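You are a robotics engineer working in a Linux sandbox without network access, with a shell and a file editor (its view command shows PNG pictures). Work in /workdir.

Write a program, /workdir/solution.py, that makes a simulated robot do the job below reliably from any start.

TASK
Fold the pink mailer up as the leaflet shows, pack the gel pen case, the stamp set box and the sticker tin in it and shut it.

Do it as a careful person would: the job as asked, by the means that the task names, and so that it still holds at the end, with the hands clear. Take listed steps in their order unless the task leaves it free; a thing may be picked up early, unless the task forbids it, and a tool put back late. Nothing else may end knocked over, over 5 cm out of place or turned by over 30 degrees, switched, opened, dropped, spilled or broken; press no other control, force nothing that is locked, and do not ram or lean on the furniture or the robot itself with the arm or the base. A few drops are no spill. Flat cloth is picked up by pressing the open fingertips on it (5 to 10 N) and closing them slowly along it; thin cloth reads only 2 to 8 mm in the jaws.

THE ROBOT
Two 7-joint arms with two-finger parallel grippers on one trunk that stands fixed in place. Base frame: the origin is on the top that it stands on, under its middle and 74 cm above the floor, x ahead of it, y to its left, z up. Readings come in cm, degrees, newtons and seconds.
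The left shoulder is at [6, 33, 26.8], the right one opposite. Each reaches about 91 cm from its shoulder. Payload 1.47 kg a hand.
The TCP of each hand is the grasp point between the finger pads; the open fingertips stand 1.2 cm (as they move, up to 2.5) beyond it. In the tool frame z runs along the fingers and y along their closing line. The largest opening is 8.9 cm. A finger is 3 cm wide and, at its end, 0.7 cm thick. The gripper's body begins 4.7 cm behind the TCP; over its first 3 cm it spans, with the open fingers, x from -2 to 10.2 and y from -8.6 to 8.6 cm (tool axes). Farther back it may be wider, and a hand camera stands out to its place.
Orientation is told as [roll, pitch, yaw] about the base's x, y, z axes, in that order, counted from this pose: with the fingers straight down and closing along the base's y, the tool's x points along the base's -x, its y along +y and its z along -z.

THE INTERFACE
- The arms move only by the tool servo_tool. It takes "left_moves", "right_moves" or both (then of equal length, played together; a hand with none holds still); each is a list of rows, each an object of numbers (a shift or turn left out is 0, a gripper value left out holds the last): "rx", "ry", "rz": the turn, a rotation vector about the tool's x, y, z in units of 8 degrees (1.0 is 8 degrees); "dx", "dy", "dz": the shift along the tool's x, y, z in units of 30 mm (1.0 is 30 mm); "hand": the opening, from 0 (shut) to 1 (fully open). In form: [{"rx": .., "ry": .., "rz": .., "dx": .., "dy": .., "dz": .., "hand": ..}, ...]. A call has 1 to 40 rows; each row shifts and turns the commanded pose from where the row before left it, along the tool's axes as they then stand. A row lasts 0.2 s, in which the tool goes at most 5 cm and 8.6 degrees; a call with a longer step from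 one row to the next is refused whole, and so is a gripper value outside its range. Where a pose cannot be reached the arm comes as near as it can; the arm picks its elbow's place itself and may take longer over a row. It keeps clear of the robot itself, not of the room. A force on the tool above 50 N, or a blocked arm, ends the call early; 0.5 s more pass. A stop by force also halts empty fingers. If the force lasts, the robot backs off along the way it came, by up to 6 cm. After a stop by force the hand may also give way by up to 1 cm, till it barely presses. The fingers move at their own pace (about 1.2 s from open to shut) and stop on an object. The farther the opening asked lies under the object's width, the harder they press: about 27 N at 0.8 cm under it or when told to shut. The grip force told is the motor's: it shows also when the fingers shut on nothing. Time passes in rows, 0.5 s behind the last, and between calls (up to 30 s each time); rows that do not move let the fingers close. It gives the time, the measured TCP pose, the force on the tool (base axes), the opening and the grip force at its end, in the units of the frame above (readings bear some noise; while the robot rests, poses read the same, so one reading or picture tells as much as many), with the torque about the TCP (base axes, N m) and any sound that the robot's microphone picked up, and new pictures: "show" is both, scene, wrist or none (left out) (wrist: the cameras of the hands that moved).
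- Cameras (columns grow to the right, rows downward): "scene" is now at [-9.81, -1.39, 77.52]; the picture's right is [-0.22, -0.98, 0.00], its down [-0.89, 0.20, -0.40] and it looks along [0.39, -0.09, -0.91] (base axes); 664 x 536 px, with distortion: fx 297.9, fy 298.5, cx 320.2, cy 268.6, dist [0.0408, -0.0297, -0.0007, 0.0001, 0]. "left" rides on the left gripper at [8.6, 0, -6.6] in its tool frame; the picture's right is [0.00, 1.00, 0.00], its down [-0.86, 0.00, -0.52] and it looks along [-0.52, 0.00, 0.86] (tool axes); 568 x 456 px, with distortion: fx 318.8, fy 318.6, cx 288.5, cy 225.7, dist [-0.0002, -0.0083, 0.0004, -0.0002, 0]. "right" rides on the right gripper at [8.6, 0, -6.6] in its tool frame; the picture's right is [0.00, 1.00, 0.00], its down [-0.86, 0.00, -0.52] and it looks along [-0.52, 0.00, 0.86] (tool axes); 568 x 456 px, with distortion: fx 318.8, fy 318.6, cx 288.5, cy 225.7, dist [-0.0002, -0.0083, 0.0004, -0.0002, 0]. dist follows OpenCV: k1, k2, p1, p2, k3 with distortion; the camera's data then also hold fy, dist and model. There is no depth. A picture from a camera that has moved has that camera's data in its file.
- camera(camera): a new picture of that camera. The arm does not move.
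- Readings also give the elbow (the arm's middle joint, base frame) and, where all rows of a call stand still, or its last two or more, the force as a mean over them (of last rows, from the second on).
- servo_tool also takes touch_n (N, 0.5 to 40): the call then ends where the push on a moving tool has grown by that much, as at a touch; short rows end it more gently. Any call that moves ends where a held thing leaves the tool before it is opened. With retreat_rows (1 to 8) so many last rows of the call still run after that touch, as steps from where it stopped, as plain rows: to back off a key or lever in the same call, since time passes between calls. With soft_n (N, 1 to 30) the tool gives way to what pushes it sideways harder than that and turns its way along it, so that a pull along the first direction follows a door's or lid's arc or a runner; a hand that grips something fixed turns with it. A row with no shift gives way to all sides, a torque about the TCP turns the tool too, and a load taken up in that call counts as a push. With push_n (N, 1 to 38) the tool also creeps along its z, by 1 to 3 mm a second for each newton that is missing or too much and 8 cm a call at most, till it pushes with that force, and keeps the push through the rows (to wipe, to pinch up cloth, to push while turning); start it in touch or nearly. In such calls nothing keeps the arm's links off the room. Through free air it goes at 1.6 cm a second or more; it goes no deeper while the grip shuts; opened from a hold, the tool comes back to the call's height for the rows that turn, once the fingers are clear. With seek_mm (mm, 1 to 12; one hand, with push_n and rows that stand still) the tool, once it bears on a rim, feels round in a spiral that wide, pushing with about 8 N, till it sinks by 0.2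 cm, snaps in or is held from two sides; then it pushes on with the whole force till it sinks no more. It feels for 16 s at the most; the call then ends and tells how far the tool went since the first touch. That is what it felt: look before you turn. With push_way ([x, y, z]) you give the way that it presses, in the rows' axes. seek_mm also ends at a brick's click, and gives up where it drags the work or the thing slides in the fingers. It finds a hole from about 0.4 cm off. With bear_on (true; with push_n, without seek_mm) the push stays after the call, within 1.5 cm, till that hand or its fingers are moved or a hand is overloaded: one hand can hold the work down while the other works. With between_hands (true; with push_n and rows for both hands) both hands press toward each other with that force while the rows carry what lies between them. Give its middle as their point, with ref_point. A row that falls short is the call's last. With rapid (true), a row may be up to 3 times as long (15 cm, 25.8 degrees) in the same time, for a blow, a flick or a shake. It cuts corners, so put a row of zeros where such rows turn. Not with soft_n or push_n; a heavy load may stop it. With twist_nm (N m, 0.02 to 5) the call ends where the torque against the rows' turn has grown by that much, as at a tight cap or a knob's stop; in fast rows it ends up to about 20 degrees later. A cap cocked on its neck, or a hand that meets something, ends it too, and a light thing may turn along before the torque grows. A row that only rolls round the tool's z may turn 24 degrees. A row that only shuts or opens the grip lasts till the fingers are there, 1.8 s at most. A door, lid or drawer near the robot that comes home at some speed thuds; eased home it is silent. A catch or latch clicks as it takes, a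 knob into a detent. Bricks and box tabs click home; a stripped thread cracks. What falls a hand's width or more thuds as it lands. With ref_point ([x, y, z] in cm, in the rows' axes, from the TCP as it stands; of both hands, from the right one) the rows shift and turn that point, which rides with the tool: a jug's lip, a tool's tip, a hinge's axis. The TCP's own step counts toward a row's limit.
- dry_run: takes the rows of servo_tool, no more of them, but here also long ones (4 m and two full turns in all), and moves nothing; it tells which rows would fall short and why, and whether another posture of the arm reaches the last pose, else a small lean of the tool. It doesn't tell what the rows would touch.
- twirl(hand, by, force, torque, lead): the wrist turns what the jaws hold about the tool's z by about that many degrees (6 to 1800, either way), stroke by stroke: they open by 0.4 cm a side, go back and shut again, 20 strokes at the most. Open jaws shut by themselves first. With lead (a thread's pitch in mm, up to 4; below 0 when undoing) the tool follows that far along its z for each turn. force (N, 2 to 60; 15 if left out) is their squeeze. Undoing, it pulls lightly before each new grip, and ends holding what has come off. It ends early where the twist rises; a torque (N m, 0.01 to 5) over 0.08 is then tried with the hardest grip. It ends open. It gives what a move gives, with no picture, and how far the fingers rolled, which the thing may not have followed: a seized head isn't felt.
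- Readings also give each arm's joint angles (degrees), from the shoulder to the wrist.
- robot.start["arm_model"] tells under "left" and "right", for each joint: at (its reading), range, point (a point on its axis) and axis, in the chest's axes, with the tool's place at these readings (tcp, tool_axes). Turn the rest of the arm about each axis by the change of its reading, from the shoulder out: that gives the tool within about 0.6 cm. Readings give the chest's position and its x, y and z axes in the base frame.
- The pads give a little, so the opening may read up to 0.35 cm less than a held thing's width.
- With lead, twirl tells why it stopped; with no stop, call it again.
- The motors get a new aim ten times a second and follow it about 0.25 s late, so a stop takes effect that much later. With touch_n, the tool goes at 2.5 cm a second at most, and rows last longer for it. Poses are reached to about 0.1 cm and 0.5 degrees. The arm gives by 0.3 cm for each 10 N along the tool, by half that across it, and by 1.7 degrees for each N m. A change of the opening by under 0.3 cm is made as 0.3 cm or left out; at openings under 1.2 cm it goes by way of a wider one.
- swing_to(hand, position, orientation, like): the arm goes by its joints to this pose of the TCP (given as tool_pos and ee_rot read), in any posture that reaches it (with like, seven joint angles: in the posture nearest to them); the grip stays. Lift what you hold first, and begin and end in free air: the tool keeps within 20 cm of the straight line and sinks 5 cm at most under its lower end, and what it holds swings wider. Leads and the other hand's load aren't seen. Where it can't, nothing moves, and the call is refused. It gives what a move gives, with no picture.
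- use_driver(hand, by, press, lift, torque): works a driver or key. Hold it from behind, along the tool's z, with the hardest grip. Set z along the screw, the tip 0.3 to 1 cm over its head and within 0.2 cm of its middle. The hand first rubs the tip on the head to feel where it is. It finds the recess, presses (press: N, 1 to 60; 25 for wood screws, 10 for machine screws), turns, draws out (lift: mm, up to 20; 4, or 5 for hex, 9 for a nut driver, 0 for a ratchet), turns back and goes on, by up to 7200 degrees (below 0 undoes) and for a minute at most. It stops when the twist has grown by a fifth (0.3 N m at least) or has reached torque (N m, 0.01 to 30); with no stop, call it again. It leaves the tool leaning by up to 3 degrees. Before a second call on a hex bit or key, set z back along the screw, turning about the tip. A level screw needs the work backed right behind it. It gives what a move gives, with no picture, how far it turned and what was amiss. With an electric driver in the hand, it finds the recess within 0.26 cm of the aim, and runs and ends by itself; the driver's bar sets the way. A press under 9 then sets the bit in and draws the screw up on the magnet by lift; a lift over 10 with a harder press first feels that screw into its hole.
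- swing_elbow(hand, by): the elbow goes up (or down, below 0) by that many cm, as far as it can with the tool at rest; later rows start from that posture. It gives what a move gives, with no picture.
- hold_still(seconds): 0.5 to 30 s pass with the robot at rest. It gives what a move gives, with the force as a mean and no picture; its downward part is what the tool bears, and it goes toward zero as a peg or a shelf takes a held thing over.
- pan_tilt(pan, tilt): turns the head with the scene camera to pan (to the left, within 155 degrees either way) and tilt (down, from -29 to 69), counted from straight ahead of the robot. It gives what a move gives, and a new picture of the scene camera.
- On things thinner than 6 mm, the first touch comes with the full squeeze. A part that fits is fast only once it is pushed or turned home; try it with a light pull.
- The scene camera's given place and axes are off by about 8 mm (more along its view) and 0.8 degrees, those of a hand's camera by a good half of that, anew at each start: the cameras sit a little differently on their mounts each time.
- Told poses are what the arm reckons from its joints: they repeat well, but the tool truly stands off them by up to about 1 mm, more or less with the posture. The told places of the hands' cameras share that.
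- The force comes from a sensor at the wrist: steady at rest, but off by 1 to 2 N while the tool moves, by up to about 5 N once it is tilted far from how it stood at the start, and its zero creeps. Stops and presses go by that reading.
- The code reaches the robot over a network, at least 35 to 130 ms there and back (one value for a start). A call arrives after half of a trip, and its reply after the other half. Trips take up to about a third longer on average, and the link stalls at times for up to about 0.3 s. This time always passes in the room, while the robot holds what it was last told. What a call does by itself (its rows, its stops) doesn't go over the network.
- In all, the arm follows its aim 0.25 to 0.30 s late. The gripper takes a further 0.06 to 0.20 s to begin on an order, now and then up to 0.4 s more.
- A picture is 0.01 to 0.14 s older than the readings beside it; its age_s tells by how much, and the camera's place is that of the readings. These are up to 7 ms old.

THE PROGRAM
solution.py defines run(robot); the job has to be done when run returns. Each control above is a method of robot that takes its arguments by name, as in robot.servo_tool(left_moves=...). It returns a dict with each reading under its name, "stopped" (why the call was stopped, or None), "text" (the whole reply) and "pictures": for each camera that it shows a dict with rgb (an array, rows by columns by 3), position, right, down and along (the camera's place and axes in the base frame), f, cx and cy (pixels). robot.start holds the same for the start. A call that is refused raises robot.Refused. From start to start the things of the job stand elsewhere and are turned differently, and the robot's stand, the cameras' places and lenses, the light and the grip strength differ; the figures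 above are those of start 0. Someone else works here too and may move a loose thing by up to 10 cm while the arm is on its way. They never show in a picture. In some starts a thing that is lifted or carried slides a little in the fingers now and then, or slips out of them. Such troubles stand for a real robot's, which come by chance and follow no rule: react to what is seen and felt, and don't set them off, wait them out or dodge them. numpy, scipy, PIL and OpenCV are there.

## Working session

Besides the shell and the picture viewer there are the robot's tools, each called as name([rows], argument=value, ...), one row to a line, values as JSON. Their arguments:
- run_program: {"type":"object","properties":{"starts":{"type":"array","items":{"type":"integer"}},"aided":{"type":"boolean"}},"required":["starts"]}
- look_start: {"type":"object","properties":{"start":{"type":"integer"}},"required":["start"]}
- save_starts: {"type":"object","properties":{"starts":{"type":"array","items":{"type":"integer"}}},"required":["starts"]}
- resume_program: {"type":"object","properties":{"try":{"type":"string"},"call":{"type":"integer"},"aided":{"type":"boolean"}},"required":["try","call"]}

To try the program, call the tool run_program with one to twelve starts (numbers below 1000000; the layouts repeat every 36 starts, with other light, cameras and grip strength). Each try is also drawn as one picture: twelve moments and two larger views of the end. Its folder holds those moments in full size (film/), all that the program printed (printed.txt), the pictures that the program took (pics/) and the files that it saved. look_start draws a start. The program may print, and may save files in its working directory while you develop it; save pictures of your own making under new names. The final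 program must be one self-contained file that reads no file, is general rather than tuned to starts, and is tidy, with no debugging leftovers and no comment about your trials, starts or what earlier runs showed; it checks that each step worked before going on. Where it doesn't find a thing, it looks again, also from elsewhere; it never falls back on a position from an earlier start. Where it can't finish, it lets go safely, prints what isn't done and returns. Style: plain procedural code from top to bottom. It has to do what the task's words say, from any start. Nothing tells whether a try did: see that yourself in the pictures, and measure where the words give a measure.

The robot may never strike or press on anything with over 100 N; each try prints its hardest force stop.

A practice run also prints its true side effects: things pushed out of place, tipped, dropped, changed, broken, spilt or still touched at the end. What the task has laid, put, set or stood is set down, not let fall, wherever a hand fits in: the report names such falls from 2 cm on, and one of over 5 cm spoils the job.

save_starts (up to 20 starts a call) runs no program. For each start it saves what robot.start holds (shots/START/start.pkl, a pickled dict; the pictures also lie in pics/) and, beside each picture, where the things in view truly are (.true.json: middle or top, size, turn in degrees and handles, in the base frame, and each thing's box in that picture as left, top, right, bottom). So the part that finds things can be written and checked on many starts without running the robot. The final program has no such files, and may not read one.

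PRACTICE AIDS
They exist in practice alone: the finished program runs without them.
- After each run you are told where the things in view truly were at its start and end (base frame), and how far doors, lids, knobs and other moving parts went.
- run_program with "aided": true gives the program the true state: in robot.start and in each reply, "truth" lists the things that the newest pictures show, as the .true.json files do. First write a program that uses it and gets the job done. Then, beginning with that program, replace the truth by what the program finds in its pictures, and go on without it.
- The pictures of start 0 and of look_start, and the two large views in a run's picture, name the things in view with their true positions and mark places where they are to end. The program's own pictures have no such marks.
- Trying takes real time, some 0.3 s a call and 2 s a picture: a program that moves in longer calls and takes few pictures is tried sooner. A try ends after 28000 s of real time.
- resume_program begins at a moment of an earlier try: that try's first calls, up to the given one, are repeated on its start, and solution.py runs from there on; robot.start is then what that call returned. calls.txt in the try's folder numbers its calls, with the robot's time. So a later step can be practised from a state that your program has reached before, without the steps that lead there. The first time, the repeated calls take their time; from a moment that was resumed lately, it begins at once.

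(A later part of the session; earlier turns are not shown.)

```bash
cd /workdir; cat src/f_plan.py; sed -n 1,260p src/g_steps.py
```

```text
# ---------------------------------------------------------------- choosing where to work

COLUMNS = np.array([(6.0, 33.0, 6.3), (6.0, -33.0, 6.3), (-7.0, 0.0, 5.5)])
COARSE_HAND = np.array([(0, 0, 1.2, 1.6), (0, 3, -6.5, 3.2), (0, -3, -6.5, 3.2), (8.8, 0, -6.8, 3.0), (0, 0, -13, 5.5), (0, 0, -25, 5.2)])
STEPS = np.array([1.5, 1.5, 6.0])
# For each stage: the panels that lie flat, and how far forward the floor needs the table under it.
FLAT, WALLED, FORMED = ('floor', 'outer', 'inner', 'back', 'wing', 'tuck'), ('floor', 'outer', 'inner'), ('floor',)
BORNE = {FLAT: 0.0, WALLED: 3.5, FORMED: 4.5}


def inside_table(dark):
    """How far each spot is inside the table's edges. They are square to each other, and the dark floor shows beyond them."""
    cells = plane(MAP_CORNER, MAP_SIZE, 1.0, 0.0)[..., :2]

    def edge(angle, floor):
        out = cells @ [cos(angle), sin(angle)]
        steps = np.correlate(np.histogram(out[floor], np.arange(0.5, 120))[0], np.repeat([-1, 1], 4))
        return steps.max(), np.argmax(steps) + 4.0 - out

    longest = max(range(360), key=lambda angle: edge(angle, dark)[0])
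    inside = np.full(dark.shape, 100.0)
    for angle in longest + np.arange(0, 360, 90):
        step, gap = edge(angle, dark & (inside > 1))
        if step > 50:
            inside = np.minimum(inside, gap)
    return inside


def map_room(pictures, B):
    """Notes how far each spot of the table is from its edge and from the low and the tall things on it."""
    seen, pink, dark, table = (layer > 0.5 for layer in map_layers(pictures))
    cells = plane(MAP_CORNER, MAP_SIZE, 1.0, 0.0)
    blank = np.zeros(seen.shape, np.uint8)
    for corners in BLANK_OUTLINES:
        cv2.fillPoly(blank, [np.round(apply(B, [(*p, 0) for p in corners])[:, 1::-1] - MAP_CORNER[::-1]).astype(np.int32)], 1)
    STATE['room'] = {'table': inside_table(dark & (cells[..., 0] > -5))}
    things = (STATE['room']['table'] > 1) & seen & ~table & ~dark & ~ndimage.binary_dilation(blank, iterations=3)
    things = ndimage.binary_opening(things, np.ones((2, 2)))
    low = np.min([np.linalg.norm(cells - I[:3, 3], axis=-1) for I in STATE['items'].values()], 0) < 12
    for name, mask in (('low', things & low), ('tall', things & ~low)):
        mask[0, 0] = True
        mask = ndimage.binary_fill_holes(ndimage.binary_closing(mask, iterations=2) | mask)
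        STATE['room'][name] = ndimage.distance_transform_edt(~mask) - ndimage.distance_transform_edt(mask)


def room(name, points):
    cells = (points[..., :2] - MAP_CORNER).reshape(-1, 2).T
    return ndimage.map_coordinates(STATE['room'][name], cells, order=1, mode='nearest').reshape(points.shape[:-1])


def column_gap(points):
    return np.min([np.hypot(points[..., 0] - x, points[..., 1] - y) - radius for x, y, radius in COLUMNS], 0)


def leeway(hand, frames, way, shortest=SHORTEST):
    """For each frame, the least room (cm) that the arm has along a way: to its limits, the robot and the things around."""
    least = np.full(len(frames), np.inf)
    radii = COARSE_HAND[:, 3]
    for T, _ in way:
        poses = frames @ T
        length, balls = stretch(hand, poses), carried(poses, COARSE_HAND[:, :3])
        gaps = [column_gap(balls) - radii - 3] + [np.hypot(np.maximum(room(name, balls), 0), np.maximum(balls[..., 2] - top, 0)) - radii + 1.5
                                                   for name, top in (('low', 1.5), ('tall', 8))]
        apart = np.min(np.linalg.norm((balls - shoulder(OTHER[hand]))[..., :2], axis=-1) - 9.7 - 1.6 * radii, 1)
        least = np.min([least, apart, LONGEST + 1 - length, length - shortest, (174 - np.abs(wrist_roll(hand, poses))) / 5, *np.min(gaps, 2)], 0)
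    return least


def worry(gap, wanted=3.0):
    return np.maximum(wanted - gap, 0) ** 2 + 25 * np.maximum(-gap, 0)


def unease(hand, frames, way, shortest=SHORTEST):
    return worry(leeway(hand, frames, sided(hand, way), shortest))


def lying_points(names):
    """Points round the edges of those panels whose names hold one of these words."""
    numbers = [number for number, name in enumerate(PANELS) if any(word in name for word in names)]
    return RIM_POINTS[np.isin(RIM_PANEL, numbers), 0][::6]


def item_gap(points):
    return np.min([np.linalg.norm(np.maximum(np.abs(apply(inverse(I), points)[..., :2]) - np.array(ITEMS[name][0][:2]) / 2, 0), axis=-1)
                   for name, I in STATE['items'].items()], 0)


def crowding(frames, names):
    """How badly these panels, lying flat, would run into things, or the floor over the table's edge.
    For a toll, the side walls alone may lie over the rim of the items' board."""
    points = carried(frames, lying_points(names))
    corners = carried(frames, [(x, y, 0) for x in (-HALF_DEPTH, BORNE[names]) for y in (-HALF_WIDTH, HALF_WIDTH)])
    low, tall = room('low', points).min(1), room('tall', points).min(1)
    cost = worry(np.minimum(low, tall) - 0.5, 2.0)
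    if names == WALLED:
        cost = np.minimum(cost, 6 + worry(np.min([low + 4.5, item_gap(points).min(1), tall], 0) - 0.5, 2.0))
    return 2 * cost + worry(room('table', corners).min(1), 2.0)


def lifting_choices():
    """Props on the floor for the helping hand, each with the place, nearly in line, where the leading hand pushes on the front edge."""
    return [(prop([-2.9, y, CARD], turn(Z, back) @ leaning(lean)), 3.5 - y)
            for lean in (35, 48) for y in (4.5, 8.0, 1.0) for back in (30, 5, 55)]


def tipping_choices():
    """Props on the back wall for the helping hand, well to the side of the leading hand."""
    return [prop([-10.5, max(y, 8 - STATE['pinch']), CARD], turn(Z, back) @ leaning(lean, -Y))
            for lean, back, y in ((40, 45, 5), (48, 30, 6), (48, 12, 7.5))]


def lifting_unease(lead, frames):
    leading = {y: unease(lead, frames, [pad(13, y, 0, 3), lifting_way(y)[0], *lifting_way(y)[-3::2]], UPRIGHT_SHORTEST) for y in (2.5, -1.0, -4.5)}
    return np.array([unease(OTHER[lead], frames, [spot]) + leading[y] + 0.2 * k for k, (spot, y) in enumerate(lifting_choices())])


def tipping_unease(lead, frames):
    way = [(tipped(angle) @ front_pinch(STATE['pinch'])[0], 0) for angle in (0, 90, 138)]
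    swept = column_gap(carried(frames, lying_points(('tuck', 'wing', 'back ear', 'inner')))).min(1)
    return (np.array([unease(OTHER[lead], frames, [spot]) + k for k, spot in enumerate(tipping_choices())])
            + unease(lead, frames, way, UPRIGHT_SHORTEST) + worry(swept - 0.5, 2.0))


def walls_unease(lead, frames):
    both = ear_way(1, 90, 3)[::6] + TO_BACK_EAR[-1:] + ear_way(-1, 80, 1.5)[::6] + [UNDER_SIDE[1], SIDE_UP[-1], SIDE_OVER[-1]]
    return (unease(lead, frames, both + RIGHTING_BACK[:2] + [front_pinch(STATE['pinch'])])
            + unease(OTHER[lead], frames, both + [front_pinch(), bending_way()[-1]]))


def grasp_leeway(hand, frames):
    """For each grasp and each frame of an item, the room that the arm has, less a toll for the less plain grasps."""
    return np.array([leeway(hand, frames, [(shift(z=z) @ G @ shift(z=-2), 0) for z in (3, 12)]) - 0.7 * (k // 2) for k, G in enumerate(GRASPS)])


def lid_leeway(frames, I):
    """For each grasp on an item and each frame of the mailer, the room between the hand and the tray with its open lid."""
    balls = np.vstack([apply(I @ G @ shift(z=-2), COARSE_HAND[:, :3]) for G in GRASPS])
    x, y, _ = np.einsum('nji,nkj->ikn', frames[:, :3, :3], balls - frames[:, None, :3, 3])
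    gaps = np.hypot(np.maximum(np.abs(x + 3) - 8.5, 0), np.maximum(np.abs(y) - 14.2, 0))
    return (gaps.reshape(len(GRASPS), -1, len(frames)) - COARSE_HAND[:, 3:]).min(1)


def closing_unease(lead, frames):
    wing = [wing_way(-20)[0][k] for k in (1, 2, -1)]
    total = unease(lead, frames, wing + [front_pinch(2), *behind_lid(-20), TUCK_BEND[2], LID_HOME[-1]])
    total += unease(OTHER[lead], frames, wing + [on_rim(9.1, RIM)])
    putting = {hand: grasp_leeway(hand, frames @ flat_pose(0, 0, 90)).reshape(-1, 2, len(frames)).max(1) for hand in HANDS}
    for I in STATE['items'].values():
        by_lid = lid_leeway(frames, I) - 0.5
        taking = {hand: np.minimum(grasp_leeway(hand, I[None]), by_lid).reshape(-1, 2, len(frames)).max(1) for hand in HANDS}
        total += worry(np.max([np.minimum(taking[hand], putting[hand]) for hand in HANDS], (0, 1))) / 2
    return total


def grid_round(B, turns=11):
    """Poses of the mailer round its present one."""
    offsets = np.stack(np.meshgrid(*[np.arange(-n, n + 1) for n in (16, 22, turns)], indexing='ij'), -1)
    spots = offsets * STEPS + [B[0, 3], B[1, 3], yaw_of(B)]
    frames = np.tile(np.eye(4), (spots.size // 3, 1, 1))
    frames[:, :2, 3] = spots.reshape(-1, 3)[:, :2]
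    frames[:, :3, :3] = Rotation.from_euler('z', spots.reshape(-1, 3)[:, 2:], degrees=True).as_matrix()
    return spots, frames


def cheapest_path(spots, toll, cost):
    """The poses from the grid's middle to where the cost, with the tolls on the way there, is least."""
    toll, cost = toll.reshape(spots.shape[:3]), cost.reshape(spots.shape[:3])
    start = tuple(np.array(toll.shape) // 2)
    strides = 0.1 * np.linalg.norm(np.indices((3, 3, 3)) - 1, axis=0)
    total = np.full(toll.shape, 1e9)
    total[start] = 0.0
    for _ in range(60):
        total = np.minimum(total, ndimage.grey_erosion(total, structure=-strides, mode='nearest') + toll)
    cell = np.unravel_index(np.argmin(total + cost + 2 * (total > 0)), total.shape)
    STATE['planned'] = round(total[cell], 1), round(cost[cell], 1)  # dev
    path = [spots[cell]]
    padded = np.pad(total, 1, constant_values=1e9)
    while cell != start:
        near = padded[tuple(slice(c, c + 3) for c in cell)] + strides
        near[1, 1, 1] = 1e9
        cell = tuple(np.array(cell) + np.unravel_index(np.argmin(near), near.shape) - 1)
        path.append(spots[cell])
    path = np.array(path[::-1])
    path[1:-1] = (path[:-2] + path[1:-1] + path[2:]) / 3
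    return [flat_pose(*spot) for spot in path[1:]]


def plan_slide(lead, lying):
    """Where to slide the mailer by its front wall for the next stage, with an eye on the later ones."""
    spots, frames = grid_round(STATE['box'])
    crowded = crowding(frames, lying)
    cost = closing_unease(lead, frames)
    if lying != FORMED:
        cost = 0.2 * np.minimum(cost, 30) + walls_unease(lead, frames)
    if lying == FLAT:
        cost = 0.2 * np.minimum(cost, 30) + tipping_unease(lead, frames).min(0)
    x, y, yaw = spots.reshape(-1, 3).T
    askew = (yaw / 25) ** 2 + (np.maximum(33 - x, 0) / 5) ** 2 + (np.maximum(np.abs(y) - 30, 0) / 12) ** 2
    pinch = front_pinch(STATE['pinch'], angle=LIFTED if lying == FLAT else 90)
    return cheapest_path(spots, 0.05 * (crowded + unease(lead, frames, [pinch], UPRIGHT_SHORTEST)), cost + crowded + askew)


def starting_unease(lead, frames):
    return lifting_unease(lead, frames).min(0) + unease(OTHER[lead], frames, LOOKOUT) / 8 + 6 * (SIDE[lead] * frames[:, 1, 3] < 0)


def dragging_leeway(hand, spot):
    """The room that an arm has with its fingertips on a spot of the floor; more than is needed hardly counts."""
    gap = leeway(hand, STATE['box'][None], sided(hand, [spot]))[0]
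    return min(gap, 4) + 0.01 * gap - 0.3 * (spot is not ON_FLOOR[0])


def plan_drag(hand, spot):
    """Where to drag the flat blank so that both hands get at it. Dragging does not turn it."""
    spots, frames = grid_round(STATE['box'], 0)
    crowded = crowding(frames, FLAT)
    cost = np.min([starting_unease(lead, frames) for lead in HANDS], 0)
    return cheapest_path(spots, 0.1 * (crowded + unease(hand, frames, [spot])), cost + crowded)
# ---------------------------------------------------------------- finding things

def in_place(hand, way):
    return placed(STATE['box'], sided(hand, way))


def follow(hand, way, step=3.0, swivel=8.0):
    way = in_place(hand, way)
    if not move(hand, way, step, swivel) and pose_gap(measured(hand), way[-1][0]) > 1.5:
        raise Trouble(f'the {hand} hand could not go its way')


def lay_down(hand, G):
    """Lowers the mailer onto the table, which it meets early if it has slid in the fingers."""
    move(hand, in_place(hand, [(G, 0.0)]), 0.5, 3.0, touch_n=14)


def go_to(hand, way, height=0.0):
    """Brings a hand through free air to a waypoint by the mailer."""
    if not travel(hand, eased(hand, in_place(hand, way)[0]), height):
        raise Trouble(f'the {hand} hand could not get to its place')


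def raised(waypoint, height):
    return shift(z=height) @ waypoint[0], waypoint[1]


def survey():
    """Looks over the table from above until the blank and the things to pack are found."""
    move_hands({hand: [(aim(hand)[0], 0.0)] for hand in HANDS})
    pictures, fits = [], {name: (0.0, None) for name in ITEMS}
    for x, y, z, lean, enough in ((38, 36, 45, 15, 2.0), (46, 36, 45, 38, 0.42), (36, 20, 32, 15, 0.42), (30, 58, 45, 15, 0.38), (52, 20, 45, 30, 0.3)):
        for hand in HANDS:
            waypoint = sided(hand, [fingers_at([x, y, z], tool_axes(Z * cos(lean) - X * sin(lean), X))])[0]
            if len(pictures) < 2 and swing(hand, waypoint) or travel(hand, waypoint):
                pictures.append(take_picture(hand))
                for name in ITEMS:
                    fits[name] = max(fits[name], find_item(pictures[-1], name, MAP_CORNER, MAP_SIZE, 0.4), key=lambda fit: fit[0])
        note('survey', [round(float(fit), 2) for fit, _ in fits.values()])
        B = find_blank(pictures) if all(fit > enough for fit, _ in fits.values()) else None
        if B is not None:
            STATE['items'] = {name: I for name, (_, I) in fits.items()}
            STATE['box'] = fit_mailer(pictures, B, {})[0]
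            map_room(pictures[:4], STATE['box'])
            return
    raise Trouble('the blank or one of the things to pack is not to be seen')


def look(hand, loose=(), picture=None):
    """Updates the mailer's pose and its loose creases from a hand's camera. Tells whether it was seen well."""
    picture = picture or take_picture(hand)
    B, folds, rough = STATE['box'], STATE['folds'], not STATE['mount'][hand].any()
    fits = [fit_mailer([picture], B, folds, loose, rough)]
    if fits[0][3] < 0.75:
        guesses = [(B, dict(folds, **{name: folds.get(name, 0) + change})) for name in loose[:1] for change in (-45, -30, -15, 15, 30)]
        fits += [fit_mailer([picture], *guess, loose, rough) for guess in guesses + [(search_mailer(picture, B, folds), folds)]]
    B, folds, _, share = max(fits, key=lambda fit: fit[3] + 0.1 * (fit is fits[0]))
    STATE['share'] = share  # dev
    seen = share > (0.5 if pose_gap(B, STATE['box']) < 3 else 0.6)
    if seen:
        STATE['box'], STATE['folds'] = B, folds
    return seen


def look_flat(hand, picture=None):
    """Looks at the blank, whose front wall may have kept a bend."""
    return look(hand, tuple(STATE['folds']), picture)


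def sticks_out(picture, angles):
    """Whether a picture shows pink where the mailer would reach with some creases at these angles, but should not.
    Parts of the picture with other things behind them do not count."""
    wanted, other = (silhouette(picture, STATE['box'], dict(STATE['folds'], **changes)) for changes in ({}, angles))
    for z in (0, 2, 4):
        for pixel in project(picture, plane(MAP_CORNER, MAP_SIZE, 1.0, z)[STATE['room']['tall'] < 1]):
            cv2.circle(wanted, tuple(int(c) for c in pixel), 5, 1, -1)
    region = (other > 0) & (cv2.dilate(wanted, np.ones((11, 11))) == 0) & (picture['free'] > 0)
    note('  sticks out', region.sum(), np.sum(picture['pink'][region] > 0.2))
    return np.sum(picture['pink'][region] > 0.2) > 0.35 * max(region.sum(), 200)


def within_reach(hand, views):
    """Those views of the mailer that an arm can reach, in the base frame."""
    views = [eased(hand, view) for view in in_place(hand, views)]
    return [view for view in views if leeway(hand, np.eye(4)[None], [view])[0] > -1]


def check(hand, loose=()):
    """Looks at the mailer from the side, and from above if that shows too little."""
    for view in within_reach(hand, LOOKOUTS):
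        if travel(hand, view):
            untwist(hand)
            if look(hand, loose):
                return
    raise Trouble('the mailer is not to be seen as it should be')


def calibrate(lead):
    """Views the flat blank from two sides with each camera, to learn where it lies and how the cameras sit."""
    for _ in range(3):
        pictures, poses = [], []
        for hand in (lead, OTHER[lead]):
            for view in within_reach(hand, LOOKOUTS)[:1]:
                travel(hand, view)
        for hand in (lead, OTHER[lead]):
            for view in within_reach(hand, OVERLOOKS)[:1] + within_reach(hand, LOOKOUTS)[:1]:
                if travel(hand, view):
                    untwist(hand)
                    picture = take_picture(hand)
                    if look_flat(hand, picture):
                        pictures.append(picture)
                        poses.append(STATE['box'])
        if len(poses) > 1 and max(pose_gap(B, poses[-1]) for B in poses) < 2.5:
            B, _, mounts, share = fit_mailer(pictures, STATE['box'], STATE['folds'], calibrate=True)
            note('calibrated', len(pictures), round(share, 2), {h: m.round(1) for h, m in mounts.items()})
            if share > 0.7:
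                STATE['box'], STATE['mount'] = B, mounts
                return
    raise Trouble('the blank is not to be seen well enough')


# ---------------------------------------------------------------- folding the tray

def set_folds(**angles):
    STATE['folds'].update({name.replace('_', ' '): angle for name, angle in angles.items()})


def feel_down(hand, push, depth, step):
    """Lowers a hand step by step, by a depth at most, until it bears on something with this force."""
    zero = force(hand)[2]
    for _ in range(int(depth / step)):
        nudge(hand, -step * Z)
        if force(hand)[2] - zero > push:
            return


def drag(limit):
    """Where the flat blank lies so near or so far that the arms' unease is over a limit, drags it by its floor for as long
    as that helps. Gives the hand that is to lead."""
    last = np.inf
    for _ in range(6):
        before = STATE['box']
        cost, lead = min((starting_unease(hand, before[None])[0], hand) for hand in HANDS)
        hand, spot = max(((hand, spot) for hand in HANDS for spot in ON_FLOOR), key=lambda choice: dragging_leeway(*choice))
        path = plan_drag(hand, spot)[:7] if limit < cost < last else []
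        note('lead', lead, round(cost), [np.round([*B[:2, 3], yaw_of(B)]) for B in [STATE['box']] + path[-1:]], STATE.get('planned'))
        if len(path) < 2:
            break
        park(OTHER[hand])
        go_to(hand, [raised(spot, 20)])
        if look_flat(hand) and pose_gap(before, STATE['box']) < 3:
            follow(hand, [raised(spot, 0.6)])
            press_down(hand, 11)
            G = inverse(before) @ aim(hand)[0]
            move(hand, [(B @ G, spot[1]) for B in path], 1.5)
            nudge(hand, 20 * Z)
            STATE['box'], limit, last = path[len(path) * 2 // 3], 3, cost
        if not look_flat(hand):
            check(hand, tuple(STATE['folds']))
    return lead


def push_edge(hand, steps):
    """Pushes a finger towards the front wall's edge, by steps (inward, down). Tells whether it has met the edge."""
    zero = force(hand)
    for inward, down in steps:
        nudge(hand, STATE['box'][:3, :3] @ [-inward, 0, -down], 0.2)
    note('  edge force', round((force(hand) - zero) @ STATE['box'][:3, 0], 1), measured(hand)[2, 3].round(2))
    return (force(hand) - zero) @ STATE['box'][:3, 0] > 4


def lift_front(hand, y):
    """Raises the front wall by friction on its edge, gets a finger under it and pinches it. Tells whether it is held."""
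    follow(hand, [pad(13.0, y, 1.0, 3), pad(12.9, y, 0.25, 3)])
    zero = torque(hand)
    feel_down(hand, 2.5, 0.5, 0.12)
    touching, met = aim(hand), False
    # Where the front finger has come down beyond the table's edge, the rear one touches first.
    # The front one then goes in level with the table's top, and lower only if the wall hangs lower.
    if (torque(hand) - zero) @ STATE['box'][:3, 1] > 0.04:
        note('  on table', False)
        nudge(hand, (lag(hand) + 0.2) * Z)
        met = push_edge(hand, ((1.0, 0), (0.35, 0)))
        if not met:
            move(hand, [raised(touching, 0.5), touching], 0.4)
    if not met:
        push_edge(hand, ((1.0, 0.25), (0.35, 0.1)))
    arc = [pad(HALF_DEPTH + WALL * cos(a) - 0.9, y, (WALL - 0.5) * sin(a) - 0.25, 3) for a in (4, 10, 20, 30, 42)]
    for way, step in ((arc, 0.5), ([pad(13.5, y, 4, 3)] + lifting_way(y)[:-2], 3.0), (lifting_way(y)[-2:], 0.5)):
        if not move(hand, in_place(hand, way), step):
            return False
    return 0.15 < grip(hand, 0) < 0.6


def raise_front(lead, attempt):
    """One hand pins the floor while the other raises the front wall. Later attempts pin it in other ways."""
    helper, before = OTHER[lead], STATE['box']
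    costs = lifting_unease(lead, before[None])[:, 0]
    good = [k for k in np.argsort(costs) if costs[k] < costs.min() + 10]
    spot, y = lifting_choices()[good[attempt // 2 % len(good)]]
    note('  pin', good[attempt // 2 % len(good)], len(good), costs.min().round(), y)
    go_to(lead, [pad(13.4, y + 4, 13, 3)])
    untwist(lead)
    go_to(helper, [raised(spot, 8)])
    if look_flat(lead) and pose_gap(before, STATE['box']) < 2:
        pinned = move(helper, in_place(helper, [raised(spot, 0.4)]), 2.0) and press_down(helper, 33, 0.035)
        held = pinned and look_flat(lead) and lift_front(lead, y)
        nudge(helper, 11 * Z)
        if held:
            set_folds(front=LIFTED)
            STATE['pinch'] = min(y + 5, 4)
            return True
        grip(lead, FULL)
        nudge(lead, 9 * Z)
        set_folds(front=15)
    go_to(helper, LOOKOUT)
    check(lead, tuple(STATE['folds']))
    return False


def holding(hand, least=0.15):
    if opening(hand) < least:
        raise Trouble(f'the mailer has slipped from the {hand} hand')


def slide(lead, lying):
    """Slides the mailer by its front wall to a good place for the next stage; the other hand goes along above it.
    A side wall that is to pass over the items' board is tilted up meanwhile."""
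    helper = OTHER[lead]
    path = plan_slide(lead, lying)
    note('plan', lying[-1], len(path), [np.round([*B[:2, 3], yaw_of(B)]) for B in path[-1:]], STATE['planned'])
    if path:
        go_to(helper, LOOKOUT)
        G, points = inverse(STATE['box']) @ aim(lead)[0], lying_points(lying)
        over = points[room('low', carried(np.array(path), points)).min(0) < 0.5]
        side = np.sign(over[:, 1].sum()) * (lying == WALLED)
        tilt = shift(z=0.4 * abs(side)) @ about([0, -side * HALF_WIDTH, 0], X, 3.5 * side)
        note('  tilt', side)
        poses = [B @ tilt for B in [STATE['box']] + path] + path[-1:] if side else path
        move_hands({lead: [(B @ G, 0.0) for B in poses], helper: [eased(helper, placed(B, sided(helper, LOOKOUT))[0]) for B in poses]}, 2.2, 6.0)
        STATE['box'] = measured(lead) @ inverse(G)
        STATE['box'] = flat_pose(*STATE['box'][:2, 3], yaw_of(STATE['box']))
        holding(lead)
    return bool(path)


def own_grip(hand):
    """The pose that a hand holds in the mailer's frame, as the left hand's."""
    return sided(hand, [(inverse(STATE['box']) @ aim(hand)[0], 0.0)])[0][0]


def pin_back(hand):
    """Pins the back wall in the first way that the arm can reach. Gives that waypoint."""
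    for k in np.argsort(tipping_unease(OTHER[hand], STATE['box'][None])[:, 0]):
        spot = tipping_choices()[k]
        way = in_place(hand, [raised(spot, height) for height in (12, 3, 0.4)])
        note('  pin back', k)
        if travel(hand, eased(hand, way[0])) and move(hand, way[1:]) and press_down(hand, 15):
            return spot
        nudge(hand, max(14 - measured(hand)[2, 3], 0) * Z)
```

```bash
cd /workdir; sed -n 261,560p src/g_steps.py
```

```text
        go_to(hand, LOOKOUT)
    raise Trouble('the back wall could not be pinned')


def tip_floor(lead):
    """Tips the floor over the pinned back wall, so far that the crease keeps most of a right angle, and lays it down again."""
    helper, G, zero = OTHER[lead], own_grip(lead), force(lead)[2]
    spot = pin_back(helper)
    follow(lead, [(tipped(a) @ G, 0.0) for a in np.linspace(0, 105, 12)[1:]])
    # Once the helper has gone, only the pressure on the floor keeps the back wall from sliding.
    sunk = 0.0
    while sunk < 0.7 and force(lead)[2] - zero < 11:
        sunk += 0.12
        nudge(lead, -0.12 * Z)
    move(helper, in_place(helper, [(shift(-0.5, 0.5, 1.7) @ spot[0], 0.0), (shift(-4, 15, 20) @ spot[0], 0.0)]))
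    clear = travel(helper, eased(helper, in_place(helper, pokes([(4, 21, 24)], 25))[0]))
    for angles in ((110, 115), (120, 125), (130, 134, 138)):
        note('  tip', angles[0], round(sunk, 2), force(lead).round())
        way = in_place(lead, [(shift(z=-sunk * (138 - a) / 33) @ tipped(a) @ G, 0.0) for a in angles])
        if not (clear and move(lead, way)) or force(lead)[2] - zero > 30:
            break
    else:
        wait(10)
    follow(lead, [(tipped(a) @ G, 0.0) for a in np.linspace(angles[0], 8, 13)[1:]])
    lay_down(lead, G)


def raise_back(lead):
    helper = OTHER[lead]
    follow(lead, [(about([HALF_DEPTH, 0, CARD / 2], Y, STATE['folds']['front'] - 90) @ own_grip(lead), 0.0)], 1.0, 4.0)
    set_folds(front=90)
    check(helper)
    for _ in range(3):
        tip_floor(lead)
        set_folds(back=66)
        holding(lead)
        check(helper, ('back',))
        if STATE['folds']['back'] > 57:
            return
    raise Trouble('the back wall does not stay up')


def fold_ears(hand):
    """Folds the two ears on one side in, far enough to spring back to a right angle."""
    if hand + ' back ear' in STATE['folds']:
        return
    back = STATE['folds']['back']
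    for way in (TO_FRONT_EAR + ear_way(1, 90, 3), TO_BACK_EAR + ear_way(-1, min(back + 3, 90), np.interp(back, [68, 86], [1.5, 1.8]))):
        follow(hand, way)
        holding(OTHER[hand])
        wait(3)
    follow(hand, FROM_BACK_EAR)
    set_folds(**{hand + ' front ear': 92, hand + ' back ear': 92})


def check_back(hand):
    check(hand, ('back', 'lid') if 'lid' in STATE['folds'] else ('back',))


def right_walls(hand, angle):
    """Presses two pinched ears down, so that their walls come up by an angle."""
    nudge(hand, lag(hand) * Z)
    zero = force(hand)[2]
    feel_down(hand, 4, 1.6, 0.2)
    goal = measured(hand)[2, 3] - 0.085 * angle
    for _ in range(24):
        over, push = measured(hand)[2, 3] - goal, force(hand)[2] - zero
        if over < 0.1 or push > 26:
            break
        # The ears slide at about 11 N but stick at first; what the arm has given beyond that comes as a jump.
        nudge(hand, -np.clip(over - 0.15 - max(push - 11, 0) / 14, 0.04, 0.3) * Z)
    note('  pressed', round(angle), round(force(hand)[2] - zero), round(measured(hand)[2, 3] - goal, 2), round(measured(hand)[2, 3] - 2.4, 2))
    nudge(hand, (lag(hand) - 0.05) * Z, 0.3)
    set_folds(back=88, front=88)


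def take_ears(hand):
    """Pinches the two folded ears and takes the mailer over from the other hand. The front wall is first made to lean
    like the back wall; pressing the ears down then rights both."""
    other, angle = OTHER[hand], np.clip(STATE['folds']['back'], 77.5, 79.5)
    hinge = STATE['box'] @ about([HALF_DEPTH, 0, CARD / 2], Y, 90 - angle) @ inverse(STATE['box'])
    move(other, placed(hinge, [aim(other)]), 1.0, 4.0)
    # On their way the fingertips lay the floor flat, should it have tilted in the other hand.
    follow(hand, [straddle(0, 9, z, 4.0) for z in (10, 1.6, 0.45, 0.45, 2.1)])
    follow(hand, [straddle(0, 9.1, 2.1, 1.0)], 0.5)
    grip(hand, 0)
    holding(hand)
    grip(other, 3)
    nudge(other, 8 * Z)
    right_walls(hand, 89 - angle)


def keep_upright(hand):
    """Rights the walls, which have given way a little, by the ears that this hand holds."""
    for _ in range(3):
        right_walls(hand, 4)
        check_back(OTHER[hand])
        if STATE['folds']['back'] > 85.5:
            return
    raise Trouble('the walls do not come upright')


def roll_side(hand):
    """Raises a side wall, rolls it over the ears and presses its tabs into the floor, while the other hand holds the far side."""
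    other = OTHER[hand]
    G = own_grip(other)
    follow(hand, UNDER_SIDE[:1])
    follow(other, [(shift(z=1.5) @ about([0, HALF_WIDTH, 0], -X, 8) @ G, 0.0)], 1.0, 3.0)
    follow(hand, UNDER_SIDE[1:], 2.0)
    lay_down(other, G)
    follow(hand, SIDE_UP[:1], 2.0)
    set_folds(**{hand + ' outer': 25})
    picture = take_picture(hand)
    share = fit_mailer([picture], STATE['box'], STATE['folds'], (hand + ' outer',))[3]
    note('  side share', round(share, 2))
    if share < 0.4 or any([sticks_out(picture, angles) for angles in ({hand + ' outer': 0}, {'front': 52})]) or opening(other) < 0.15:
        follow(hand, UNDER_SIDE[::-1], 2.0)
        set_folds(**{hand + ' outer': 0})
        raise Trouble(f'the mailer has slipped from the {other} hand')
    follow(hand, SIDE_UP[1:], 2.0)
    clicks = STATE['clicks']
    for push, way in ((24, SIDE_OVER), (36, SIDE_AGAIN), (36, SIDE_AGAIN)):
        follow(hand, way, 1.0)
        jammed = grip(hand, 0) > 1.3
        note('side', hand, 'width', opening(hand), 'clicks', STATE['clicks'] - clicks)
        nudge(hand, -0.3 * Z)
        grip(hand, 3)
        follow(hand, [straddle(0.5, 9.25, 9, 3)])
        if jammed:
            continue
        follow(hand, [straddle(0.5, 9.2, 8.7, 0)])
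        grip(hand, 0)
        follow(hand, [straddle(0.5, 9.2, 7.6, 0)])
        press_down(hand, push)
        nudge(hand, (lag(hand) + 2) * Z)
        note('  clicks', STATE['clicks'] - clicks)
        if STATE['clicks'] >= clicks + 2:
            break
        # Ears that ride high keep the wall's top from closing; the other hand presses its side down too.
        feel_down(other, 6, 0.6, 0.2)
    if STATE['clicks'] == clicks:
        raise Trouble(f'the tabs of the {hand} side have not clicked home')
    set_folds(**{f'{hand} {name}': 90 for name in ('outer', 'top', 'inner', 'front ear', 'back ear')})


def pinch_side(hand):
    """Pinches a finished side wall."""
    follow(hand, [straddle(0.5, 9.25, 9.5, 3.5)])
    grip(hand, 3.5)
    follow(hand, [straddle(0.5, 9.25, 2.3, 3.5)])
    follow(hand, [straddle(0.5, 9.25, 2.3, 1.3)], 0.5)
    grip(hand, 0)
    holding(hand, 0.6)


def bend_lid_back(hand):
    """Leaves the lid leaning back, to make room for a hand in the tray."""
    check_back(hand)
    follow(hand, bending_way())
    wait(3)
    follow(hand, bending_way()[3:4] + pokes([(0, 5, 14.5), (2, 16, 15)]))
    set_folds(lid=-20)


def take_front(hand, y, angle=90):
    """Pinches the front wall, which stands at an angle, and brings it upright."""
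    go_to(hand, [front_pinch(y, 10.5, 2.4, angle)])
    grip(hand, 2.4)
    follow(hand, [front_pinch(y, 3, 2.4, angle)])
    follow(hand, [front_pinch(y, angle=angle)])
    grip(hand, 0)
    holding(hand)
    follow(hand, [front_pinch(y, angle=a) for a in (*np.arange(angle, 90, 8), 90)], 1.0, 4.0)
    STATE['pinch'] = y
    set_folds(front=90)


def let_go(hand):
    grip(hand, max(opening(hand), 2.4))
    nudge(hand, 8 * Z)


def take_anew(lead):
    """Lets go of the mailer, looks how it lies and takes it by a finished side, or else by its front wall."""
    helper = OTHER[lead]
    for hand in HANDS:
        if 0.15 < opening(hand) or measured(hand)[2, 3] < RIM:
            let_go(hand)
            nudge(hand, max(19 - measured(hand)[2, 3], 0) * Z)
        go_to(hand, LOOKOUT)
    if locked(helper):
        check(helper, ('lid',))
        pinch_side(helper)
    else:
        set_folds(front=52, back=min(STATE['folds'].get('back', 0), 72))
        check(lead, ('back', 'front'))
        take_front(lead, 4, STATE['folds']['front'])


def locked(hand):
    return STATE['folds'].get(hand + ' inner') == 90


def fold_walls(lead):
    """Does what is still to be done to the walls. The hands take turns: one holds the mailer while the other works on its side."""
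    helper = OTHER[lead]
    if not locked(helper):
        if STATE['folds'].get('back', 0) < 57:
            # A plan turns the blank only so far; a second one goes on from there.
            if slide(lead, FLAT):
                slide(lead, FLAT)
            raise_back(lead)
        if slide(lead, WALLED):
            check_back(helper)
        fold_ears(helper)
        check_back(helper)
        take_front(helper, max(4, 6.5 - STATE['pinch']))
        let_go(lead)
        check_back(lead)
        fold_ears(lead)
        follow(lead, RIGHTING_BACK)
        set_folds(back=79)
        check_back(lead)
        take_ears(lead)
        bend_lid_back(helper)
        keep_upright(lead)
        roll_side(helper)
        pinch_side(helper)
        grip(lead, 3)
        follow(lead, [straddle(0, 9.25, 10, 3)])
    check(lead, ('lid',))
    roll_side(lead)


def fold_tray():
    """Folds the blank into an open tray. Gives the hand that has led."""
    for attempt in range(6):
        lead = drag(3 if attempt else 12)
        calibrate(lead)
        if raise_front(lead, attempt):
            break
    else:
        raise Trouble('the front wall could not be raised')
    for attempt in range(5):
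        try:
            if attempt:
                take_anew(lead)
            fold_walls(lead)
            break
        except Trouble as why:
            note('TROUBLE anew', why)
            if attempt == 4:
                raise
    set_folds(front=89, back=89)
    check(lead, ('lid',))
    let_go(OTHER[lead])
    STATE['pinch'] = 4.0
    if plan_slide(lead, FORMED):
        take_front(lead, 4)
        slide(lead, FORMED)
        let_go(lead)
        check(OTHER[lead], ('lid',))
    return lead


# ---------------------------------------------------------------- packing

OVER_RIM, OVER_LID = 10.0, 29.0


def lid_gap(way, load):
    """How far a hand keeps from the lid on a way, with a load of this length in its fingers."""
    points = rim_points(STATE['box'], STATE['folds'])[:, 0]
    points = points[points[:, 2] > RIM + 1]
    gaps = []
    for T, width in way:
        balls = np.vstack([hand_balls(width), [(x * max(load / 2 - 1.5, 0), 0, 1.5, 2.8 * bool(load)) for x in (-1, 0, 1)]])
        gaps.append(np.min(np.linalg.norm(apply(T, balls[:, :3])[:, None] - points, axis=-1) - balls[:, 3:]))
    return min(gaps)


def cross(hand, waypoint, load=0.0):
    """Takes a hand to a waypoint, by the side of the mailer or else over its lid."""
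    here, B = aim(hand), STATE['box']
    ends = apply(inverse(B), [here[0][:3, 3], waypoint[0][:3, 3]])
    inner = np.argmin(np.linalg.norm(ends[:, :2], axis=1))
    T, width = (here, waypoint)[inner]
    asides = [[eased(hand, (B @ shift(x, y * np.sign(ends[1 - inner, 1])) @ inverse(B) @ T, width))] for x, y in ((1, 20), (3, 27))]
    for stops in [[]] + asides:
        way = sum((round_shoulder(hand, a, b) for a, b in zip([here] + stops, stops + [waypoint])), [])
        rows = split_into_rows({hand: way}, 2.0, 10.0)[hand]
        clear = lid_gap(rows, load) > min(3.0, lid_gap([here, waypoint], load) - 0.5)
        if clear and stretch(hand, np.array([T for T, _ in rows])).min() > UPRIGHT_SHORTEST:
            note('  cross low', len(stops), round(lid_gap(rows, load), 1))
            if move(hand, way, 3.5, 8.4, carrying=bool(load)) or STATE['reply']['stopped']:
                return not STATE['reply']['stopped']
            break
    note('  cross high')
    return travel(hand, waypoint, OVER_LID, 3.5, bool(load))
```

```bash
cd /workdir; sed -n 561,860p src/g_steps.py
```

```text
def park(hand):
    """Puts a hand out to its side, where it leaves the table to the other one."""
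    waypoint = sided(hand, [fingers_at([38, 66, 32], tool_axes(Z, X))])[0]
    if pose_gap(aim(hand)[0], waypoint[0]) > 1 and not travel(hand, waypoint, OVER_LID):
        raise Trouble(f'the {hand} hand could not get out of the way')


def spot_item(picture, name, reach=14.0):
    """Updates an item's pose from a picture, if it shows near its last place. Gives how far off it was, or None."""
    last = STATE['items'][name]
    margin, base = reach + 9, last[2, 3]
    fit, I = find_item(picture, name, last[:2, 3] - margin, (2 * margin,) * 2, 0.3, base)
    if fit > 0.3:
        fit, I = find_item(picture, name, I[:2, 3] - 10, (20, 20), 0.1, base, yaw_of(I) + np.arange(-6, 7))
    STATE['fit'] = fit  # dev
    if fit < 0.45:
        note('  item not seen', round(fit, 2))
        return None
    STATE['items'][name] = I = I @ flat_pose(0, 0, 180 * (last[:3, 0] @ I[:3, 0] < 0))
    check_item(name, I, pose_gap(last, I))  # dev
    return pose_gap(last, I)


def rate_grasps(name, level):
    """For each hand and each grasp on an item, the room that the arm has, there and in the tray."""
    I, target, rooms = STATE['items'][name], STATE['box'] @ flat_pose(0, 0, 90, level), {}
    by_lid = [np.inf if inside(name) else lid_gap([(shift(z=z) @ I @ G @ shift(z=-2), 7.0) for z in (0, 6, 13)], 0) for G in GRASPS]
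    for hand in HANDS:
        taking = np.minimum(grasp_leeway(hand, I[None])[:, 0], 2 * np.array(by_lid))
        putting = grasp_leeway(hand, np.array([target, target @ flat_pose(0, 0, 180)])).max(1)
        rooms.update({(hand, k): min(a, b) + 0.01 * (a + b) - 0.6 * (k // 2) for k, (a, b) in enumerate(zip(taking, putting))})
    return rooms


def free_spot(name, wide, wanted):
    """How far along an item from the wanted place the open fingers miss the other items; and the side away from those."""
    length, width, _ = ITEMS[name][0]
    spots = np.array(sorted(np.linspace(-1, 1, 121) * (length / 2 + 0.7), key=lambda spot: abs(spot - wanted)))
    fingers = [(x, s * y, 0) for x in np.linspace(-1.5, 1.5, 7) for y in (width / 2, wide / 2 + 0.7) for s in (1, -1)]
    gaps, away = np.full(len(spots), 0.35), 0.0
    for other, I in STATE['items'].items():
        if other != name and not inside(other):
            T = inverse(I) @ STATE['items'][name]
            gap = (np.abs(apply(T, spots[:, None, None] * X + fingers)[..., :2]) - np.array(ITEMS[other][0][:2]) / 2).max(2).min(1)
            away = -np.sign(inverse(T)[1, 3]) if gap[0] < gaps[0] else away
            gaps = np.minimum(gaps, gap)
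    return spots[np.argmax(gaps)] - wanted, away


def spot_items(hand, name):
    """Updates the poses of an item and of those that lie near it. Gives how far off its own was, or None."""
    picture = take_picture(hand)
    for other, I in list(STATE['items'].items()):
        if other != name and not inside(other) and np.linalg.norm((I - STATE['items'][name])[:2, 3]) < 20:
            spot_item(picture, other)
    return spot_item(picture, name)


def pick(hand, name, G):
    """Looks at an item on the way down to it, grips it and lifts it. Gives the hand's pose in its frame, or None.
    An item that lies against another is only drawn aside by its end."""
    width = ITEMS[name][0][1]
    wide, along = width + (1.0 if inside(name) else 2.2), 0.0

    def over(height, gap=wide):
        T = STATE['items'][name] @ shift(along) @ G
        return eased(hand, fingers_at(T[:3, 3] + height * Z, T[:3, :3], gap))

    if not cross(hand, over(13)):
        return None
    off = spot_items(hand, name)
    if off is None:
        seek_item(hand, name)
    if off is None or off > 4 or not move(hand, [over(4)]):
        return None
    off = spot_items(hand, name)
    along, away = free_spot(name, wide, G[0, 3])
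    note('  free spot', round(along, 1), away)
    if off is not None and off < 3 and move(hand, [over(3), over(2)]):
        # In the tray, the hand gets all the way down past the walls only as it closes.
        if move(hand, [over(0.6 * inside(name))], 1.0) and lag(hand) < 0.5:
            move(hand, [over(lag(hand) + 0.1 if lag(hand) > 0.1 else 0.1 * inside(name), width)], 0.5)
            if abs(grip(hand, 0) - width) < 0.45:
                held = inverse(STATE['items'][name]) @ aim(hand)[0]
                if abs(along) > 1.5:
                    nudge(hand, 2.2 * away * STATE['items'][name][:3, 1] + 0.1 * Z, 0.6)
                    STATE['items'][name] = STATE['items'][name] @ shift(y=2.2 * away)
                elif nudge(hand, (OVER_RIM - STATE['items'][name][2, 3]) * Z, 2.0, carrying=True):
                    return held
    note('  pick failed', force(hand).round())
    grip(hand, wide)
    nudge(hand, 10 * Z)
    return None


def seek_item(hand, name):
    """Looks for an item from higher up, round its last place and then over the whole table."""
    last = STATE['items'][name]
    for x, y in (last[:2, 3], (34, 25 * SIDE[hand]), (40, 0), (25, 55 * SIDE[hand])):
        if travel(hand, eased(hand, fingers_at([x + 5, y, 36], tool_axes(Z, X))), OVER_LID):
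            fit, I = find_item(take_picture(hand), name, MAP_CORNER, MAP_SIZE, 0.4, 0.0)
            if fit > 0.36:
                STATE['items'][name] = I
                return
    raise Trouble(f'the {name} is not to be seen')


def inside(name):
    x, y, _ = apply(inverse(STATE['box']), STATE['items'][name][:3, 3])
    return abs(x) < HALF_DEPTH - 1.5 and abs(y) < HALF_WIDTH - 3


def packed(name):
    """Whether an item lies in the tray, clear of where the lid's wings and its tuck flap will go."""
    x, y, _ = np.abs(apply(inverse(STATE['box']) @ STATE['items'][name], [(*p, 0) for p in oblong(*ITEMS[name][0][:2])])).T
    return x.max() < 4.4 and y.max() < 7.2


def put(hand, name, held, level):
    """Carries an item to the tray, sets it down and looks at the two. The deeper the hand goes, the farther it keeps from the lid."""
    length, width, _ = ITEMS[name][0]

    def over(height, aside=0.0):
        return eased(hand, (shift(z=height) @ there @ held @ shift(aside), aim(hand)[1]))

    for _ in range(3):
        places = [STATE['box'] @ flat_pose(1.2 - 0.3 * level, 0, yaw, level) for yaw in (90, -90)]
        there = max(places, key=lambda F: leeway(hand, F[None], [(held, 0)])[0])
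        down = cross(hand, over(OVER_RIM - level), length + 2 * abs(held[0, 3])) and move(hand, [over(2.5)], 2.0, carrying=True, touch_n=12)
        down = down and move(hand, [over(0.25)], 1.0, carrying=True)
        note('  put', down, opening(hand), force(hand).round())
        if down or opening(hand) < width - 0.6 or 'left the tool' in (STATE['reply']['stopped'] or ''):
            break
        nudge(hand, (OVER_LID - measured(hand)[2, 3]) * Z, carrying=True)
        look(hand, ('lid',))
    else:
        raise Trouble(f'the {name} does not go into the tray')
    STATE['items'][name] = flat_pose(*(measured(hand) @ inverse(held))[:2, 3], yaw_of(there), level * down)
    grip(hand, width + 0.8)
    nudge(hand, max(12 - measured(hand)[2, 3], 3) * Z)
    cross(hand, over(19, 3))
    picture = take_picture(hand)
    if not look(hand, (), picture):
        check(hand, ('lid',))
    if spot_item(picture, name) is None:
        seek_item(hand, name)
    note('  in box', np.round([*(inverse(STATE['box']) @ STATE['items'][name])[:2, 3], yaw_of(inverse(STATE['box']) @ STATE['items'][name]) % 180], 1))


def pack_item(name, level):
    """Picks an item and puts it into the tray until it lies there well. A grasp that fails loses favour."""
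    failed = []
    for _ in range(8):
        before = STATE['items'][name]
        rooms = rate_grasps(name, level)
        hand, k = max(rooms, key=lambda choice: rooms[choice] - 1.5 * failed.count(choice))
        note('  with', hand, k, round(rooms[hand, k], 1))
        park(OTHER[hand])
        untwist(hand)
        held = pick(hand, name, GRASPS[k])
        if held is not None:
            put(hand, name, held, level)
        elif pose_gap(before, STATE['items'][name]) < 2:
            failed.append((hand, k))
            park(hand)
        if packed(name):
            return
    raise Trouble(f'the {name} could not be packed')


def pack():
    level = CARD
    for name in ITEMS:
        pack_item(name, level)
        level += ITEMS[name][0][2]


# ---------------------------------------------------------------- shutting

def fold_wing(hand):
    for _ in range(3):
        check(hand, ('lid',))
        sweep, out = wing_way(STATE['folds']['lid'])
        follow(hand, sweep)
        wait(4)
        follow(hand, out + pokes([(0, 21, 17)], 42) + WING_VIEW)
        set_folds(**{hand + ' wing': 97})
        if not sticks_out(take_picture(hand), {hand + ' wing': 25}):
            return
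    raise Trouble(f'the {hand} wing of the lid does not stay folded')


def hold_by_rim(hand, push):
    go_to(hand, [on_rim(13, 12)])
    grip(hand, FULL)
    follow(hand, [on_rim(9.1, 9), on_rim(9.1, 7.7)])
    if not press_down(hand, push):
        raise Trouble('the tray could not be held down')


def pressing(hand):
    return force(hand)[2] > 9


def tuck_flap(hand):
    """Pushes the lid down, bends its flap and leads that behind the front wall. Tells whether the tray has stayed in place."""
    start = STATE['folds']['lid']
    follow(hand, behind_lid(start))
    follow(hand, edges([lid_spot(a, 9.5) for a in (*np.arange(start, 80, 15), 80, 89)], 6, 1, 0), 2.0)
    wait(6)
    follow(hand, edges([lid_spot(84, 9.5)], 6, 1, 0) + edges([(8.9, 8.0)]) + TUCK_BEND[:-2], 1.0)
    if pressing(OTHER[hand]):
        follow(hand, TUCK_BEND[-2:], 1.0)
        wait(2)
    follow(hand, TUCK_ROUND, 2.0)
    if pressing(OTHER[hand]):
        follow(hand, TUCK_IN, 1.0)
        follow(hand, edges([(7, 8), (7, 14)]))
    return pressing(OTHER[hand])


def press_lid(hand):
    """Presses the lid home and tells whether it stays there."""
    follow(hand, edges([(4, 15)], 2, 1, 0))
    follow(hand, LID_HOME, 1.0)
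    wait(6)
    nudge(hand, 8 * Z)
    set_folds(lid=90, tuck=90)
    follow(hand, LID_VIEW)
    picture = take_picture(hand)
    return look(hand, (), picture) and not any(sticks_out(picture, angles) for angles in ({'lid': 55, 'tuck': 50}, {'lid': 74}))


def shut(lead):
    helper = OTHER[lead]
    for hand in HANDS:
        go_to(hand, LOOKOUT, 24)
    check(lead, ('lid',))
    take_front(lead, 2)
    fold_wing(helper)
    hold_by_rim(helper, 26)
    let_go(lead)
    fold_wing(lead)
    loose = ('lid',)
    for _ in range(4):
        follow(helper, [on_rim(9.6, 9), on_rim(13, 12)])
        check(lead, loose)
        hold_by_rim(helper, 33)
        try:
            if (STATE['folds'].get('tuck', 0) > 80 or tuck_flap(lead)) and press_lid(lead):
                return
        except Trouble:
            note('TROUBLE caught')
            nudge(lead, 8 * Z)
        set_folds(lid=55, tuck=40)
        loose = ('tuck', 'lid')
    raise Trouble('the lid does not stay shut')


def stand_clear():
    """Sets down what a hand still carries, lets go and raises both hands."""
    for hand in HANDS:
        take_measured_aim(hand)
        if aim(hand)[1] == 0 and opening(hand) > 3:
            nudge(hand, -measured(hand)[2, 3] * Z, 1.0, touch_n=6)
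        if aim(hand)[1] == 0 and opening(hand) > 0.15:
            grip(hand, min(opening(hand) + 2.5, FULL))
    for hand in HANDS:
        nudge(hand, max(24 - measured(hand)[2, 3], 0) * Z)


def begin(robot):
    STATE.update(robot=robot, reply=robot.start, clicks=0, folds={}, items={}, pinch=4.0, mount={hand: np.zeros(6) for hand in HANDS})
    STATE['aim'] = {hand: (measured(hand), opening(hand)) for hand in HANDS}
    load_arms(robot.start)


def run(robot):
    begin(robot)
    to_do = ['folding the mailer', 'packing it', 'shutting it']
    try:
        survey()
        lead = fold_tray()
        to_do.pop(0)
        pack()
        to_do.pop(0)
        shut(lead)
        print('Done: the mailer is folded, packed and shut.')
    except (Trouble, robot.Refused) as why:
        note('TROUBLE', why)
        print(f'Not done: {", ".join(to_do)}; {why}.')
    stand_clear()
```

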